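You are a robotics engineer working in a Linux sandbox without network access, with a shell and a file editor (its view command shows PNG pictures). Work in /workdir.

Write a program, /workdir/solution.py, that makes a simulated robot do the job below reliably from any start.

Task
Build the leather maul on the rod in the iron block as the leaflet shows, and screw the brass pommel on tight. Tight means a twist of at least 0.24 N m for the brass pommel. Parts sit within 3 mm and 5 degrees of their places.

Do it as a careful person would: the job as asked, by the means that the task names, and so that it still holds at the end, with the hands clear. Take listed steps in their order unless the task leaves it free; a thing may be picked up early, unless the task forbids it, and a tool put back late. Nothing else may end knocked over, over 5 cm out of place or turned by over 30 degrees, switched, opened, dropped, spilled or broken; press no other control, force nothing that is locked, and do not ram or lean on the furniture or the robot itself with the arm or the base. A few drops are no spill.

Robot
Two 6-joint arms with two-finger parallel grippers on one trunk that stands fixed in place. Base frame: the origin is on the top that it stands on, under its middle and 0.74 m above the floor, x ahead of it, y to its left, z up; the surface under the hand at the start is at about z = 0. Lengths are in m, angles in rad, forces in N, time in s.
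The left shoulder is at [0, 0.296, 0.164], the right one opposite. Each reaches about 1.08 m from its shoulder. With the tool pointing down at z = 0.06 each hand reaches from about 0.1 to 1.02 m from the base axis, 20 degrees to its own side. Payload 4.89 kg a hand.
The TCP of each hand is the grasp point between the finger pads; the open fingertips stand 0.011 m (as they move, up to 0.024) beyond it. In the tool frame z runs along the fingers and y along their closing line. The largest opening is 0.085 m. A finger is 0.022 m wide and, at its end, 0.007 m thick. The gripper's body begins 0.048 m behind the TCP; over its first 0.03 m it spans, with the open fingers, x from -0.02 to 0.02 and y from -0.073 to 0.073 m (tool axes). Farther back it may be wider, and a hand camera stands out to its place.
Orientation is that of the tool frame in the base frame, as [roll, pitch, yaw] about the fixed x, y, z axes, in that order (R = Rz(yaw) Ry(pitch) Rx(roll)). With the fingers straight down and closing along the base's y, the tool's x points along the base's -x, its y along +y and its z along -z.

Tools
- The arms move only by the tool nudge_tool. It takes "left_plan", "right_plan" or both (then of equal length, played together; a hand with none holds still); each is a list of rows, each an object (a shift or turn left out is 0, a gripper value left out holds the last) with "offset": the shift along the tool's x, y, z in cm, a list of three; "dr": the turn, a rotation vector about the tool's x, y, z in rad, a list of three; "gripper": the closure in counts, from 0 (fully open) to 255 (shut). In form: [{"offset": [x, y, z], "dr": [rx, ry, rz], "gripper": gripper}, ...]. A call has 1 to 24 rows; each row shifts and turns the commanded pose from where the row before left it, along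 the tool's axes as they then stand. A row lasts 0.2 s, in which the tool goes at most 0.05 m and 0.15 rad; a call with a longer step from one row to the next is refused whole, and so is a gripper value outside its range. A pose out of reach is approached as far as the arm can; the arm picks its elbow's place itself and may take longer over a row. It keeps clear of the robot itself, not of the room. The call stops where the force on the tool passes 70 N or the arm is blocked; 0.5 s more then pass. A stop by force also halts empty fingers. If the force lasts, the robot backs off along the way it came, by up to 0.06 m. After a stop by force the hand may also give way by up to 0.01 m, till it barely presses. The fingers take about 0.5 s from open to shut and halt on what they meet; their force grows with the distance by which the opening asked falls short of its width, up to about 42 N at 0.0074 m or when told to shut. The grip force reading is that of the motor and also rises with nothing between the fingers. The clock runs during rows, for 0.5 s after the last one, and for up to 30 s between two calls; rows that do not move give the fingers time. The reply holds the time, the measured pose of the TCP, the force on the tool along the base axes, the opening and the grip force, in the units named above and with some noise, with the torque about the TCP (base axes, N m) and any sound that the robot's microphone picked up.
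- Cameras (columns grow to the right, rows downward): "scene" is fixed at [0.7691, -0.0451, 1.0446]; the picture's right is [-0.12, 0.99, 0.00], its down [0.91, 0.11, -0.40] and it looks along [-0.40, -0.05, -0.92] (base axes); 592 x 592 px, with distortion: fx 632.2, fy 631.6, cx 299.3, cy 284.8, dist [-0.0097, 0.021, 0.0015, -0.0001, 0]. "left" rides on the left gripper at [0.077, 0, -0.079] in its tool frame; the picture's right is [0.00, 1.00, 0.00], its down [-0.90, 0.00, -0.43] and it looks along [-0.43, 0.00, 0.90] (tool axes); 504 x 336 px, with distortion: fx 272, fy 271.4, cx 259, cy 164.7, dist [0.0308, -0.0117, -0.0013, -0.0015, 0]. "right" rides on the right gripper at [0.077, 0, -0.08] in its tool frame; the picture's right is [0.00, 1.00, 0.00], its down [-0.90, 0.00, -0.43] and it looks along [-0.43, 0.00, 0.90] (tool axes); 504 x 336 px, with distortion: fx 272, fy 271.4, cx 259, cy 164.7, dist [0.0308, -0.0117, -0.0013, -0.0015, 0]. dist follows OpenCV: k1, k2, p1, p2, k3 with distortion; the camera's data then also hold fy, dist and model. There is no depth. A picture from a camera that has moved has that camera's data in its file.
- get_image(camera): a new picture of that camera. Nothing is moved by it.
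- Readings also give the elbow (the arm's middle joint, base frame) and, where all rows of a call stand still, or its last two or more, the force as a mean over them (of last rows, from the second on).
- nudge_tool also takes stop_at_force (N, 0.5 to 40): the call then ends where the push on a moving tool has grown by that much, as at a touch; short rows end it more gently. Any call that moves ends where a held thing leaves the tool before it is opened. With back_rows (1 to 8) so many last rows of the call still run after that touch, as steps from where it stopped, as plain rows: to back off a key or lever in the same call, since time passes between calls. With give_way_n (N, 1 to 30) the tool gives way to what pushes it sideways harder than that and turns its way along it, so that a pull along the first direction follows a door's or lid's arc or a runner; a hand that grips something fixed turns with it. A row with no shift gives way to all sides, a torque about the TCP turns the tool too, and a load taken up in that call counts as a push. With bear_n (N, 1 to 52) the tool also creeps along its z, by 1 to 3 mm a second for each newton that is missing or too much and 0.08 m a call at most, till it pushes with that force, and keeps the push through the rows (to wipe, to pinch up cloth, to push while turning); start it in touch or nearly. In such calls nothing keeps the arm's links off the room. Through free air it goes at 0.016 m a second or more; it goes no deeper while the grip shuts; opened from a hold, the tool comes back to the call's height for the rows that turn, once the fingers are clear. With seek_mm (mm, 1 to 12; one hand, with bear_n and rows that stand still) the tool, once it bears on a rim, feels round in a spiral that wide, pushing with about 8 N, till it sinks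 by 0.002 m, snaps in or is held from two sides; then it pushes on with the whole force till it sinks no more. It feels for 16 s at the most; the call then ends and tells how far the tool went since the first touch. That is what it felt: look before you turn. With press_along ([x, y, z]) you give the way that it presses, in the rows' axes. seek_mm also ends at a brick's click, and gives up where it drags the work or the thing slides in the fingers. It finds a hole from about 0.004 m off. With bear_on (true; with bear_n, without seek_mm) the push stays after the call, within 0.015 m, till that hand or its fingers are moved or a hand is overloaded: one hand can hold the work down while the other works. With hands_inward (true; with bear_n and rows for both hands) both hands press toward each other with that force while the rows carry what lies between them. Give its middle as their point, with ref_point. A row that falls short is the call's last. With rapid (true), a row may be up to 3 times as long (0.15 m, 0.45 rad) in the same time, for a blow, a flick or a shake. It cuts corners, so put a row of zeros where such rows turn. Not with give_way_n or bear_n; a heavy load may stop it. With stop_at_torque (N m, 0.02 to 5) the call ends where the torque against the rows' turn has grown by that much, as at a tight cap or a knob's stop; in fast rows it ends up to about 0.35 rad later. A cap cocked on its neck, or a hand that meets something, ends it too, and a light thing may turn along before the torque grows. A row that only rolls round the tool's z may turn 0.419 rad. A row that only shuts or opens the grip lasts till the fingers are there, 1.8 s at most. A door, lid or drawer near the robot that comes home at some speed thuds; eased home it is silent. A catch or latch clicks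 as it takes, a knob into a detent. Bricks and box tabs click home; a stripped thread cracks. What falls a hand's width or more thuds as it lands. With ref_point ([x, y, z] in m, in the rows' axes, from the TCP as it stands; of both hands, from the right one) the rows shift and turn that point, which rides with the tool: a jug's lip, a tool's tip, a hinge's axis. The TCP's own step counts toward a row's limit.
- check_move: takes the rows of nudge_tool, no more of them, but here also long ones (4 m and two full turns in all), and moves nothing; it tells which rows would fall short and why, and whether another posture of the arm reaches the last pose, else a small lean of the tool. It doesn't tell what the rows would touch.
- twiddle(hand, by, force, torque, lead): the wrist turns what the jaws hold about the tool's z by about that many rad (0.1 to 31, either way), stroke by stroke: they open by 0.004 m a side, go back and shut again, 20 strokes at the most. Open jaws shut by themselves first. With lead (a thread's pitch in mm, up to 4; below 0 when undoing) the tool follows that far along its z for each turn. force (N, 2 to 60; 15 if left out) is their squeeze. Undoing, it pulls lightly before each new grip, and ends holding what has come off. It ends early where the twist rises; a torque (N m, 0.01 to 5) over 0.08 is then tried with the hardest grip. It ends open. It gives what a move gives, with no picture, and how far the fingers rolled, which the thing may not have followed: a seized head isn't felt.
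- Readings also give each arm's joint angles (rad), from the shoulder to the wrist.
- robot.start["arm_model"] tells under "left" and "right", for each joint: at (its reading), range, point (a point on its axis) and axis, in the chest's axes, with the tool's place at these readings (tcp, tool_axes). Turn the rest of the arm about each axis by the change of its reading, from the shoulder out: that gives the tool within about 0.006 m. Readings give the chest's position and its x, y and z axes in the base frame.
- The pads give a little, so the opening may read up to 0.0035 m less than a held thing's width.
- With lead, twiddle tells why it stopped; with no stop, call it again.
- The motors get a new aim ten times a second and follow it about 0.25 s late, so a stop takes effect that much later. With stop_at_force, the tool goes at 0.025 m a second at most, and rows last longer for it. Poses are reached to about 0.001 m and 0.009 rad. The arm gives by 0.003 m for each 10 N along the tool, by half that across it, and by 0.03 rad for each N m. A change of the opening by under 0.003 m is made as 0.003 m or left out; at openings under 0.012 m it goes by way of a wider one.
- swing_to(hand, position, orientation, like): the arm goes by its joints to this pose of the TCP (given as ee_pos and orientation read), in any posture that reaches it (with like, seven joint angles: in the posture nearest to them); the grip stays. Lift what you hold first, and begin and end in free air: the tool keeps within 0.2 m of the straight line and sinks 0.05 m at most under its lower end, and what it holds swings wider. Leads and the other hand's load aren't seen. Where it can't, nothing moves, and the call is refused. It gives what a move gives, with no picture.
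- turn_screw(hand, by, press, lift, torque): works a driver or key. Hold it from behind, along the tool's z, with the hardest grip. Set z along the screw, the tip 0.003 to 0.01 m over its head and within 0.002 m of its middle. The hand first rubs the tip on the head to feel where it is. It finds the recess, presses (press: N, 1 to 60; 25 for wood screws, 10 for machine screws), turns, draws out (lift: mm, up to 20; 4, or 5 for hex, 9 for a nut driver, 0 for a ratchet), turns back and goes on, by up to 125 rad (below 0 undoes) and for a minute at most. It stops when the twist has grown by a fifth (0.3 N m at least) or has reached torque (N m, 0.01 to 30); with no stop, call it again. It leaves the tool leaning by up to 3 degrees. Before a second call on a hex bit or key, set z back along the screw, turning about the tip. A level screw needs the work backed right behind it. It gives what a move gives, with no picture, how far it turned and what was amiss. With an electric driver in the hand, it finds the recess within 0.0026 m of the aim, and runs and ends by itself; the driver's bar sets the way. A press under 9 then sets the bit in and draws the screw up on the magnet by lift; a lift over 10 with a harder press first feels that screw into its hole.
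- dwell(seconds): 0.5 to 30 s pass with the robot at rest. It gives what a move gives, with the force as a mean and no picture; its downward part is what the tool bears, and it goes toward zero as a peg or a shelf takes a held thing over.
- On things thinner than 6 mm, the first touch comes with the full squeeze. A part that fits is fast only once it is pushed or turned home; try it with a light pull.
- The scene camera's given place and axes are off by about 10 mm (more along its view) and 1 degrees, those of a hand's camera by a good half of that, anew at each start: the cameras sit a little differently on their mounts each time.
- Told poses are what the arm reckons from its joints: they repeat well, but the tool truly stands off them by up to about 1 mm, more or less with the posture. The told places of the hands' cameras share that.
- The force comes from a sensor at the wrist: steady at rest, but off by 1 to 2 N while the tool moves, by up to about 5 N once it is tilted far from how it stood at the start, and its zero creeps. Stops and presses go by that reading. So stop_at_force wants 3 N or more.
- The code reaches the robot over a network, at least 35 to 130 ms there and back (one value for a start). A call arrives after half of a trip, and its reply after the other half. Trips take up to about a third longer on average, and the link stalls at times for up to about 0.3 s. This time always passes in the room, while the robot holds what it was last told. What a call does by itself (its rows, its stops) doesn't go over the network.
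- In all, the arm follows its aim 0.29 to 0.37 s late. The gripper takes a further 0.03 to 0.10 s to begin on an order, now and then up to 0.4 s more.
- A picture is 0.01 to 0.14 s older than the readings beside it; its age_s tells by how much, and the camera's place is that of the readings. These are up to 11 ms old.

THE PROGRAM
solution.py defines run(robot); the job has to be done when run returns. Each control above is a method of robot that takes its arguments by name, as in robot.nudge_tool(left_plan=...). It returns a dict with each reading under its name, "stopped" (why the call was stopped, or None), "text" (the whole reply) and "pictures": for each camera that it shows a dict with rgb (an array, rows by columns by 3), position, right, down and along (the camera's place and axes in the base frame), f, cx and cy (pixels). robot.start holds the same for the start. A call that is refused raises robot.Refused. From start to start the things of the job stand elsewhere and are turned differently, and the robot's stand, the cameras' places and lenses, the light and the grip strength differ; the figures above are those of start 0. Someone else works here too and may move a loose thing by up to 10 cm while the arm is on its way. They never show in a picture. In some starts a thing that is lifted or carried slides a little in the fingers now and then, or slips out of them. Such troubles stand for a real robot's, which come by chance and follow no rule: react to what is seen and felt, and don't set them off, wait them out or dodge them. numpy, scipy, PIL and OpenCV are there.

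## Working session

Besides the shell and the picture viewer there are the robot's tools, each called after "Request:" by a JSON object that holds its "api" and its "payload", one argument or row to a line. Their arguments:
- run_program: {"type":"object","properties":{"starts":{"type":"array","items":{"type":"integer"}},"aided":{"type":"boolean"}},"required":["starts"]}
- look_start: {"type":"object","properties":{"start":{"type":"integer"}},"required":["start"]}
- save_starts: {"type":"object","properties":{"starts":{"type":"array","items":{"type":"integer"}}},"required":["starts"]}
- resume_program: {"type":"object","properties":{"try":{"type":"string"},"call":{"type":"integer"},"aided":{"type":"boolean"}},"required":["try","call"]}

Start 0 reads:
t: 0.0
left_ee_pos: [0.56, 0.0317, 0.3758]
left_orientation: [3.142, 0.0, 3.14]
left_wrist_force: [0.0, 0.0, 0.0]
left_torque: [0.0, 0.0, 0.0]
left_opening: 0.0851
left_grasp_force: 0.0
left_joint angles: [0.447, 0.309, 0.0, 1.136, 1.445, 1.571, 0.447]
left_elbow: [0.1741, 0.358, 0.569]
right_ee_pos: [0.2755, -0.2743, 0.5126]
right_orientation: [3.142, 0.004, 3.14]
right_wrist_force: [0.0, 0.0, 0.0]
right_torque: [0.0, 0.0, 0.0]
right_opening: 0.0851
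right_grasp_force: 0.1
right_joint angles: [0.054, -0.499, 0.0, 1.482, 0.986, 1.571, 0.056]
right_elbow: [-0.144, -0.4239, 0.537]
chest position: [0.0, -0.0001, 0.164]
chest axes: [[1.0, -0.0003, 0.0], [0.0003, 1.0, 0.0], [0.0, 0.0, 1.0]]
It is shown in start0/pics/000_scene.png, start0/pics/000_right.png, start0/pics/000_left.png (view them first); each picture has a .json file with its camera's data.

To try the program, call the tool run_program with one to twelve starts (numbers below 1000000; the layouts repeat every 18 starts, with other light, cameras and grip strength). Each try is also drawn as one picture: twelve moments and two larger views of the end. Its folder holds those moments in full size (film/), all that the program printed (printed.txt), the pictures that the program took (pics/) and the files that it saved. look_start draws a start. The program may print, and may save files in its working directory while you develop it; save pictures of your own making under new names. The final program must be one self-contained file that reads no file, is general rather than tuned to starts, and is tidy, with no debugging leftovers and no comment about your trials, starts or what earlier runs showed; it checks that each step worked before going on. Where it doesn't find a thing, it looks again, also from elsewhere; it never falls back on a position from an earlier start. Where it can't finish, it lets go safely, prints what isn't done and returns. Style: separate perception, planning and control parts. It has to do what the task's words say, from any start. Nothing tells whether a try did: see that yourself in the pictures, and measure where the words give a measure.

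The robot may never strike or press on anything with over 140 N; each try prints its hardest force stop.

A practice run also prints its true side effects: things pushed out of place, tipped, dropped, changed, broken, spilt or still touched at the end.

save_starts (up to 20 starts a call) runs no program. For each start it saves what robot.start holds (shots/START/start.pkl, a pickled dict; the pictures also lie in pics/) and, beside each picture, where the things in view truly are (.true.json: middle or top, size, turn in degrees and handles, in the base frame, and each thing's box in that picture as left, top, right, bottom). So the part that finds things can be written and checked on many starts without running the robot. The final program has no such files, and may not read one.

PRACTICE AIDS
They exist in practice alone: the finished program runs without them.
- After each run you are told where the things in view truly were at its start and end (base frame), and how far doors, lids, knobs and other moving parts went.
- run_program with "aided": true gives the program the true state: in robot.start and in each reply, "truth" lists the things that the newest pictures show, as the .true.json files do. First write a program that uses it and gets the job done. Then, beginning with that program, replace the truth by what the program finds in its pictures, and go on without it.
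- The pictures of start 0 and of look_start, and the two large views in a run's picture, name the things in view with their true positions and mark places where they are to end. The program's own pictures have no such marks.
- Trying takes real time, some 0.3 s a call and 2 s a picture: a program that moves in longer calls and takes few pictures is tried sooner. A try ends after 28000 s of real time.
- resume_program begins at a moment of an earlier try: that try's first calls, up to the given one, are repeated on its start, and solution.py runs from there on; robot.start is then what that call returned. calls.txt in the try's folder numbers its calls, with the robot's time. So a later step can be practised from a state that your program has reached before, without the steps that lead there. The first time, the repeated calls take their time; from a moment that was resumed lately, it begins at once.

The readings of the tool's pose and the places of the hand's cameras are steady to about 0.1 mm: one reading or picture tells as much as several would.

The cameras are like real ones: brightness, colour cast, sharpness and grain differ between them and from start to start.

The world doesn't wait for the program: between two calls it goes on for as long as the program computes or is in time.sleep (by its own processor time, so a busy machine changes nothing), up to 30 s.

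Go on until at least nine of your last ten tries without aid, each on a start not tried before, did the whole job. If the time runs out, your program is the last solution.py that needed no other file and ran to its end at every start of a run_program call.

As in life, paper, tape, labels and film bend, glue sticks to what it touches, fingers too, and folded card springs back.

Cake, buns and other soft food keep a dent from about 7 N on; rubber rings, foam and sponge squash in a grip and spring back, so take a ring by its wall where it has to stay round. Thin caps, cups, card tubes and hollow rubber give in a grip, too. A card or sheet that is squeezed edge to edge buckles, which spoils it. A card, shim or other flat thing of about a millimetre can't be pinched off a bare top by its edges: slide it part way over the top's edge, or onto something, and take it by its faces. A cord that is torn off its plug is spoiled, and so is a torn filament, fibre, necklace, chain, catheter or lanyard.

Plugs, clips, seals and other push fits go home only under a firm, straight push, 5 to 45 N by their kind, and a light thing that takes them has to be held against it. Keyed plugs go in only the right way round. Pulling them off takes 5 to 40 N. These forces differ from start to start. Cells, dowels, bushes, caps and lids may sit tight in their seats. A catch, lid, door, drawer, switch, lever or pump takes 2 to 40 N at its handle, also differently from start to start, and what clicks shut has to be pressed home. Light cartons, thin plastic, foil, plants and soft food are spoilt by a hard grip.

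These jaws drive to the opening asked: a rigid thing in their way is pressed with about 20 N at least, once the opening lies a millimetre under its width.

```bash
cd /workdir; ls -laR . | head -50; cat start0/pics/*.json; nproc; python3 -V
```

```text
.:
total 16
drwxr-xr-x  4 agent agent 4096 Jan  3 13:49 .
drwxr-xr-x 22 root  root  4096 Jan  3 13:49 ..
drwxr-xr-x  2 agent agent 4096 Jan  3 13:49 pics
drwxr-xr-x  3 agent agent 4096 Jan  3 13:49 start0

./pics:
total 8
drwxr-xr-x 2 agent agent 4096 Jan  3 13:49 .
drwxr-xr-x 4 agent agent 4096 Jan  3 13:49 ..

./start0:
total 12
drwxr-xr-x 3 agent agent 4096 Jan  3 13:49 .
drwxr-xr-x 4 agent agent 4096 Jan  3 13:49 ..
drwxr-xr-x 2 agent agent 4096 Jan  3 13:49 pics

./start0/pics:
total 960
drwxr-xr-x 2 agent agent   4096 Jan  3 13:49 .
drwxr-xr-x 3 agent agent   4096 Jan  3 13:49 ..
-rw-r--r-- 1 agent agent    277 Jan  1  1970 000_left.json
-rw-r--r-- 1 agent agent 227535 Jan  1  1970 000_left.png
-rw-r--r-- 1 agent agent    277 Jan  1  1970 000_right.json
-rw-r--r-- 1 agent agent 258894 Jan  1  1970 000_right.png
-rw-r--r-- 1 agent agent    276 Jan  1  1970 000_scene.json
-rw-r--r-- 1 agent agent 469864 Jan  1  1970 000_scene.png
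{"position": [0.4826, 0.0321, 0.4543], "right": [0.0008, 1.0, -0.0005], "down": [0.9025, -0.0004, 0.4306], "along": [0.4306, -0.0007, -0.9025], "f": 272.0, "cx": 259.0, "cy": 164.7, "fy": 271.4, "dist": [0.0308, -0.0117, -0.0013, -0.0015, 0], "model": "radial", "age_s": 0.037}{"position": [0.1986, -0.2746, 0.5912], "right": [0.0012, 1.0, -0.0005], "down": [0.9013, -0.0009, 0.4332], "along": [0.4332, -0.001, -0.9013], "f": 272.0, "cx": 259.0, "cy": 164.7, "fy": 271.4, "dist": [0.0308, -0.0117, -0.0013, -0.0015, 0], "model": "radial", "age_s": 0.035}{"position": [0.7691, -0.0451, 1.0446], "right": [-0.1194, 0.9928, 0.0], "down": [0.9095, 0.1094, -0.401], "along": [-0.3981, -0.0479, -0.9161], "f": 632.2, "cx": 299.3, "cy": 284.8, "fy": 631.6, "dist": [-0.0097, 0.021, 0.0015, -0.0001, 0], "model": "radial", "age_s": 0.036}2
Python 3.13.15
```

View /workdir/start0/pics/000_scene.png

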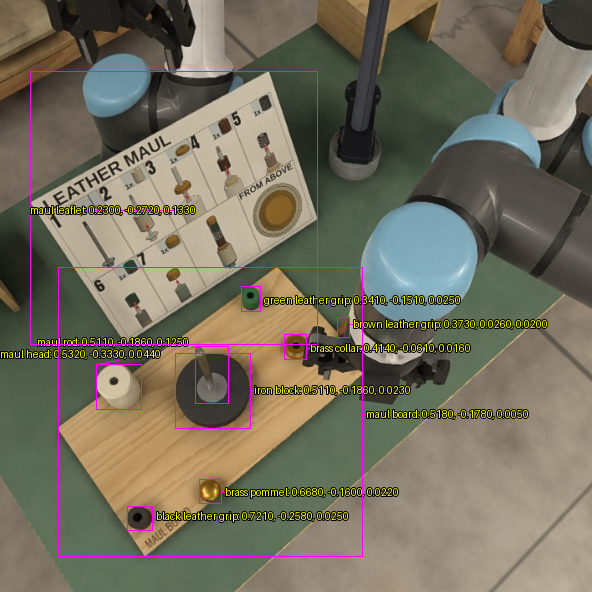

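View /workdir/start0/pics/000_left.png

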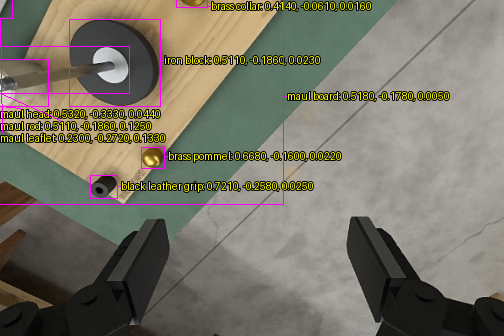

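View /workdir/start0/pics/000_right.png

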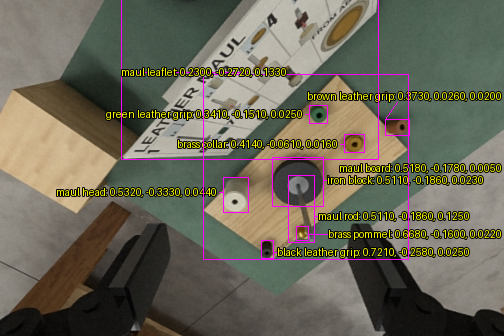

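Request:
{"api": "save_starts", "payload": {
  "starts": [0,1,2,3,4,5,6,7,8,9,10,11,12,13,14,15,16,17]
}}

```text
shots/0: start.pkl, pics/000_scene.true.json, pics/000_right.true.json, pics/000_left.true.json
shots/1: start.pkl, pics/000_scene.true.json, pics/000_right.true.json, pics/000_left.true.json
shots/2: start.pkl, pics/000_scene.true.json, pics/000_right.true.json, pics/000_left.true.json
shots/3: start.pkl, pics/000_scene.true.json, pics/000_right.true.json, pics/000_left.true.json
shots/4: start.pkl, pics/000_scene.true.json, pics/000_right.true.json, pics/000_left.true.json
shots/5: start.pkl, pics/000_scene.true.json, pics/000_right.true.json, pics/000_left.true.json
shots/6: start.pkl, pics/000_scene.true.json, pics/000_right.true.json, pics/000_left.true.json
shots/7: start.pkl, pics/000_scene.true.json, pics/000_right.true.json, pics/000_left.true.json
shots/8: start.pkl, pics/000_scene.true.json, pics/000_right.true.json, pics/000_left.true.json
shots/9: start.pkl, pics/000_scene.true.json, pics/000_right.true.json, pics/000_left.true.json
shots/10: start.pkl, pics/000_scene.true.json, pics/000_right.true.json, pics/000_left.true.json
shots/11: start.pkl, pics/000_scene.true.json, pics/000_right.true.json, pics/000_left.true.json
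shots/12: start.pkl, pics/000_scene.true.json, pics/000_right.true.json, pics/000_left.true.json
shots/13: start.pkl, pics/000_scene.true.json, pics/000_right.true.json, pics/000_left.true.json
shots/14: start.pkl, pics/000_scene.true.json, pics/000_right.true.json, pics/000_left.true.json
shots/15: start.pkl, pics/000_scene.true.json, pics/000_right.true.json, pics/000_left.true.json
shots/16: start.pkl, pics/000_scene.true.json, pics/000_right.true.json, pics/000_left.true.json
shots/17: start.pkl, pics/000_scene.true.json, pics/000_right.true.json, pics/000_left.true.json
```

```bash
cd /workdir; ls shots/0 shots/0/pics; cat shots/0/pics/000_scene.true.json; python3 -c "
import pickle
s=pickle.load(open('shots/0/start.pkl','rb'))
for k,v in s.items():
    if k=='pictures':
        for c,p in v.items(): print(c,{a:(b if a!='rgb' else b.shape) for a,b in p.items()})
    else: print(k,repr(v))
"; pip list 2>/dev/null
```

```text
shots/0:
pics
start.pkl

shots/0/pics:
000_left.json
000_left.png
000_left.true.json
000_right.json
000_right.png
000_right.true.json
000_scene.json
000_scene.png
000_scene.true.json
{"time_s": 0.0, "things": [{"name": "maul head", "centre": [0.532, -0.333, 0.044], "size": [0.056, 0.055, 0.07], "yaw": -63.0, "tilt": 0, "foot_top_z": [0.009, 0.079], "box": [96, 364, 141, 409]}, {"name": "brass collar", "centre": [0.414, -0.061, 0.016], "size": [0.042, 0.042, 0.014], "yaw": 164.0, "tilt": 0, "foot_top_z": [0.009, 0.023], "box": [284, 334, 306, 359]}, {"name": "brown leather grip", "centre": [0.373, 0.026, 0.02], "size": [0.032, 0.03, 0.032], "yaw": -14.0, "tilt": 21, "foot_top_z": [-0.002, 0.043], "box": [337, 317, 349, 337]}, {"name": "black leather grip", "centre": [0.721, -0.258, 0.025], "size": [0.032, 0.03, 0.032], "yaw": 141.0, "tilt": 0, "foot_top_z":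 [0.009, 0.041], "box": [127, 506, 152, 530]}, {"name": "green leather grip", "centre": [0.341, -0.151, 0.025], "size": [0.032, 0.03, 0.032], "yaw": -56.0, "tilt": 0, "foot_top_z": [0.009, 0.041], "box": [241, 286, 260, 311]}, {"name": "brass pommel", "centre": [0.668, -0.16, 0.022], "size": [0.034, 0.034, 0.025], "yaw": 11.0, "tilt": 0, "foot_top_z": [0.009, 0.034], "box": [199, 479, 221, 503]}, {"name": "maul rod", "centre": [0.511, -0.186, 0.125], "size": [0.05, 0.05, 0.213], "yaw": 138.0, "tilt": 0, "foot_top_z": [0.019, 0.232], "box": [195, 346, 228, 403]}, {"name": "iron block", "centre": [0.511, -0.186, 0.023], "size": [0.12, 0.12, 0.028], "yaw": 138.0, "tilt": 0, "foot_top_z": [0.009, 0.037], "box": [175, 353, 250, 428]}, {"name": "maul board", "centre": [0.518, -0.178, 0.005], "size": [0.46, 0.25, 0.009], "yaw": 138.0, "tilt": 0, "foot_top_z": [0.0, 0.009], "box": [58, 267, 362, 556]}, {"name": "maul leaflet", "centre": [0.23, -0.272, 0.133], "size": [0.42, 0.193, 0.265], "yaw": 135.0, "tilt": 0, "foot_top_z": [0.0, 0.265], "box": [30, 71, 317, 344]}]}stopped None
text 't: 0.0\nleft_ee_pos: [0.56, 0.0317, 0.3758]\nleft_orientation: [3.142, 0.0, 3.14]\nleft_wrist_force: [0.0, 0.0, 0.0]\nleft_torque: [0.0, 0.0, 0.0]\nleft_opening: 0.0851\nleft_grasp_force: 0.0\nleft_joint angles: [0.447, 0.309, 0.0, 1.136, 1.445, 1.571, 0.447]\nleft_elbow: [0.1741, 0.358, 0.569]\nright_ee_pos: [0.2755, -0.2743, 0.5126]\nright_orientation: [3.142, 0.004, 3.14]\nright_wrist_force: [0.0, 0.0, 0.0]\nright_torque: [0.0, 0.0, 0.0]\nright_opening: 0.0851\nright_grasp_force: 0.1\nright_joint angles: [0.054, -0.499, 0.0, 1.482, 0.986, 1.571, 0.056]\nright_elbow: [-0.144, -0.4239, 0.537]\nchest position: [0.0, -0.0001, 0.164]\nchest axes: [[1.0, -0.0003, 0.0], [0.0003, 1.0, 0.0], [0.0, 0.0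, 1.0]]'
t 0.0
left_ee_pos [0.56, 0.0317, 0.3758]
left_orientation [3.142, 0.0, 3.14]
left_wrist_force [0.0, 0.0, 0.0]
left_torque [0.0, 0.0, 0.0]
left_opening 0.0851
left_grasp_force 0.0
left_joint angles [0.447, 0.309, 0.0, 1.136, 1.445, 1.571, 0.447]
left_elbow [0.1741, 0.358, 0.569]
right_ee_pos [0.2755, -0.2743, 0.5126]
right_orientation [3.142, 0.004, 3.14]
right_wrist_force [0.0, 0.0, 0.0]
right_torque [0.0, 0.0, 0.0]
right_opening 0.0851
right_grasp_force 0.1
right_joint angles [0.054, -0.499, 0.0, 1.482, 0.986, 1.571, 0.056]
right_elbow [-0.144, -0.4239, 0.537]
chest position [0.0, -0.0001, 0.164]
chest axes [[1.0, -0.0003, 0.0], [0.0003, 1.0, 0.0], [0.0, 0.0, 1.0]]
scene {'position': array([ 0.7691, -0.0451,  1.0446]), 'right': array([-0.1194,  0.9928,  0.    ]), 'down': array([ 0.9095,  0.1094, -0.401 ]), 'along': array([-0.3981, -0.0479, -0.9161]), 'f': 632.2, 'cx': 299.3, 'cy': 284.8, 'fy': 631.6, 'dist': array([-0.0097,  0.021 ,  0.0015, -0.0001,  0.    ]), 'model': 'radial', 'age_s': 0.036, 'rgb': (592, 592, 3)}
right {'position': array([ 0.1986, -0.2746,  0.5912]), 'right': array([ 1.2e-03,  1.0e+00, -5.0e-04]), 'down': array([ 9.013e-01, -9.000e-04,  4.332e-01]), 'along': array([ 0.4332, -0.001 , -0.9013]), 'f': 272.0, 'cx': 259.0, 'cy': 164.7, 'fy': 271.4, 'dist': array([ 0.0308, -0.0117, -0.0013, -0.0015,  0.    ]), 'model': 'radial', 'age_s': 0.035, 'rgb': (336, 504, 3)}
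left {'position': array([0.4826, 0.0321, 0.4543]), 'right': array([ 8.e-04,  1.e+00, -5.e-04]), 'down': array([ 9.025e-01, -4.000e-04,  4.306e-01]), 'along': array([ 4.306e-01, -7.000e-04, -9.025e-01]), 'f': 272.0, 'cx': 259.0, 'cy': 164.7, 'fy': 271.4, 'dist': array([ 0.0308, -0.0117, -0.0013, -0.0015,  0.    ]), 'model': 'radial', 'age_s': 0.037, 'rgb': (336, 504, 3)}
arm_model {'left': {'at': [0.4468, 0.3098, 0.0, 1.13551, 1.44583, 1.57062, 0.44611], 'range': [[-2.96706, 2.96706], [-1.65806, 1.95477], [0.0, 0.0], [0.03491, 2.86234], [-1.15192, 4.76475], [-2.96706, 2.96706], [-3.05433, 3.05433]], 'point': [[0.06, 0.42, 0.0], [0.0004, 0.2955, 0.0], [0.0004, 0.2955, 0.0], [0.1738, 0.3577, 0.4048], [0.5245, 0.1896, 0.4539], [0.4697, 0.0751, 0.4539], [0.5599, 0.0319, 0.3539]], 'axis': [[0.0, 0.0, -1.0], [0.4321, 0.9018, 0.0], [0.0, 0.0, 0.0], [0.4321, 0.9018, 0.0], [-0.4321, -0.9018, 0.0], [0.9018, -0.4321, 0.0004], [-0.0003, 0.0003, 1.0]], 'slides': [False, False, False, False, False, False, False], 'tcp': [0.5599, 0.0318, 0.2119], 'tool_axes': [[-1.0, 0.0008, -0.0003], [0.0008, 1.0, -0.0003], [0.0003, -0.0003, -1.0]]}, 'right': {'at': [0.05393, -0.49969, 0.0, 1.48248, 0.98576, 1.57115, 0.05498], 'range': [[-2.96706, 2.96706], [-1.65806, 1.95477], [0.0, 0.0], [0.03491, 2.86234], [-1.15192, 4.76475], [-2.96706, 2.96706], [-3.05433, 3.05433]], 'point': [[0.06, -0.42, 0.0], [0.0526, -0.2822, 0.0], [0.0526, -0.2822, 0.0], [-0.1437, -0.424, 0.3731], [0.182, -0.4064, 0.5905], [0.1751, -0.2796, 0.5905], [0.2753, -0.2742, 0.4908]], 'axis': [[0.0, 0.0, 1.0], [-0.0539, 0.9985, 0.0], [0.0, 0.0, 0.0], [-0.0539, 0.9985, 0.0], [0.0539, -0.9985, 0.0], [-0.9985, -0.0539, -0.0029], [0.003, -0.0001, -1.0]], 'slides': [False, False, False, False, False, False, False], 'tcp': [0.2757, -0.2742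, 0.3488], 'tool_axes': [[-1.0, 0.0012, -0.003], [0.0012, 1.0, -0.0001], [0.003, -0.0001, -1.0]]}}
```

```bash
cd /workdir; mkdir -p tmp; python3 -c "
import cv2,numpy as np
for g in range(3):
    ims=[cv2.imread(f'shots/{i}/pics/000_scene.png') for i in range(6*g,6*g+6)]
    print([i.shape for i in ims])
    cv2.imwrite(f'tmp/m{g}.png',np.vstack([np.hstack(ims[:3]),np.hstack(ims[3:])]))
"
```

```text
[(592, 592, 3), (592, 592, 3), (592, 592, 3), (592, 592, 3), (592, 592, 3), (592, 592, 3)]
[(592, 592, 3), (592, 592, 3), (592, 592, 3), (592, 592, 3), (592, 592, 3), (592, 592, 3)]
[(592, 592, 3), (592, 592, 3), (592, 592, 3), (592, 592, 3), (592, 592, 3), (592, 592, 3)]
```

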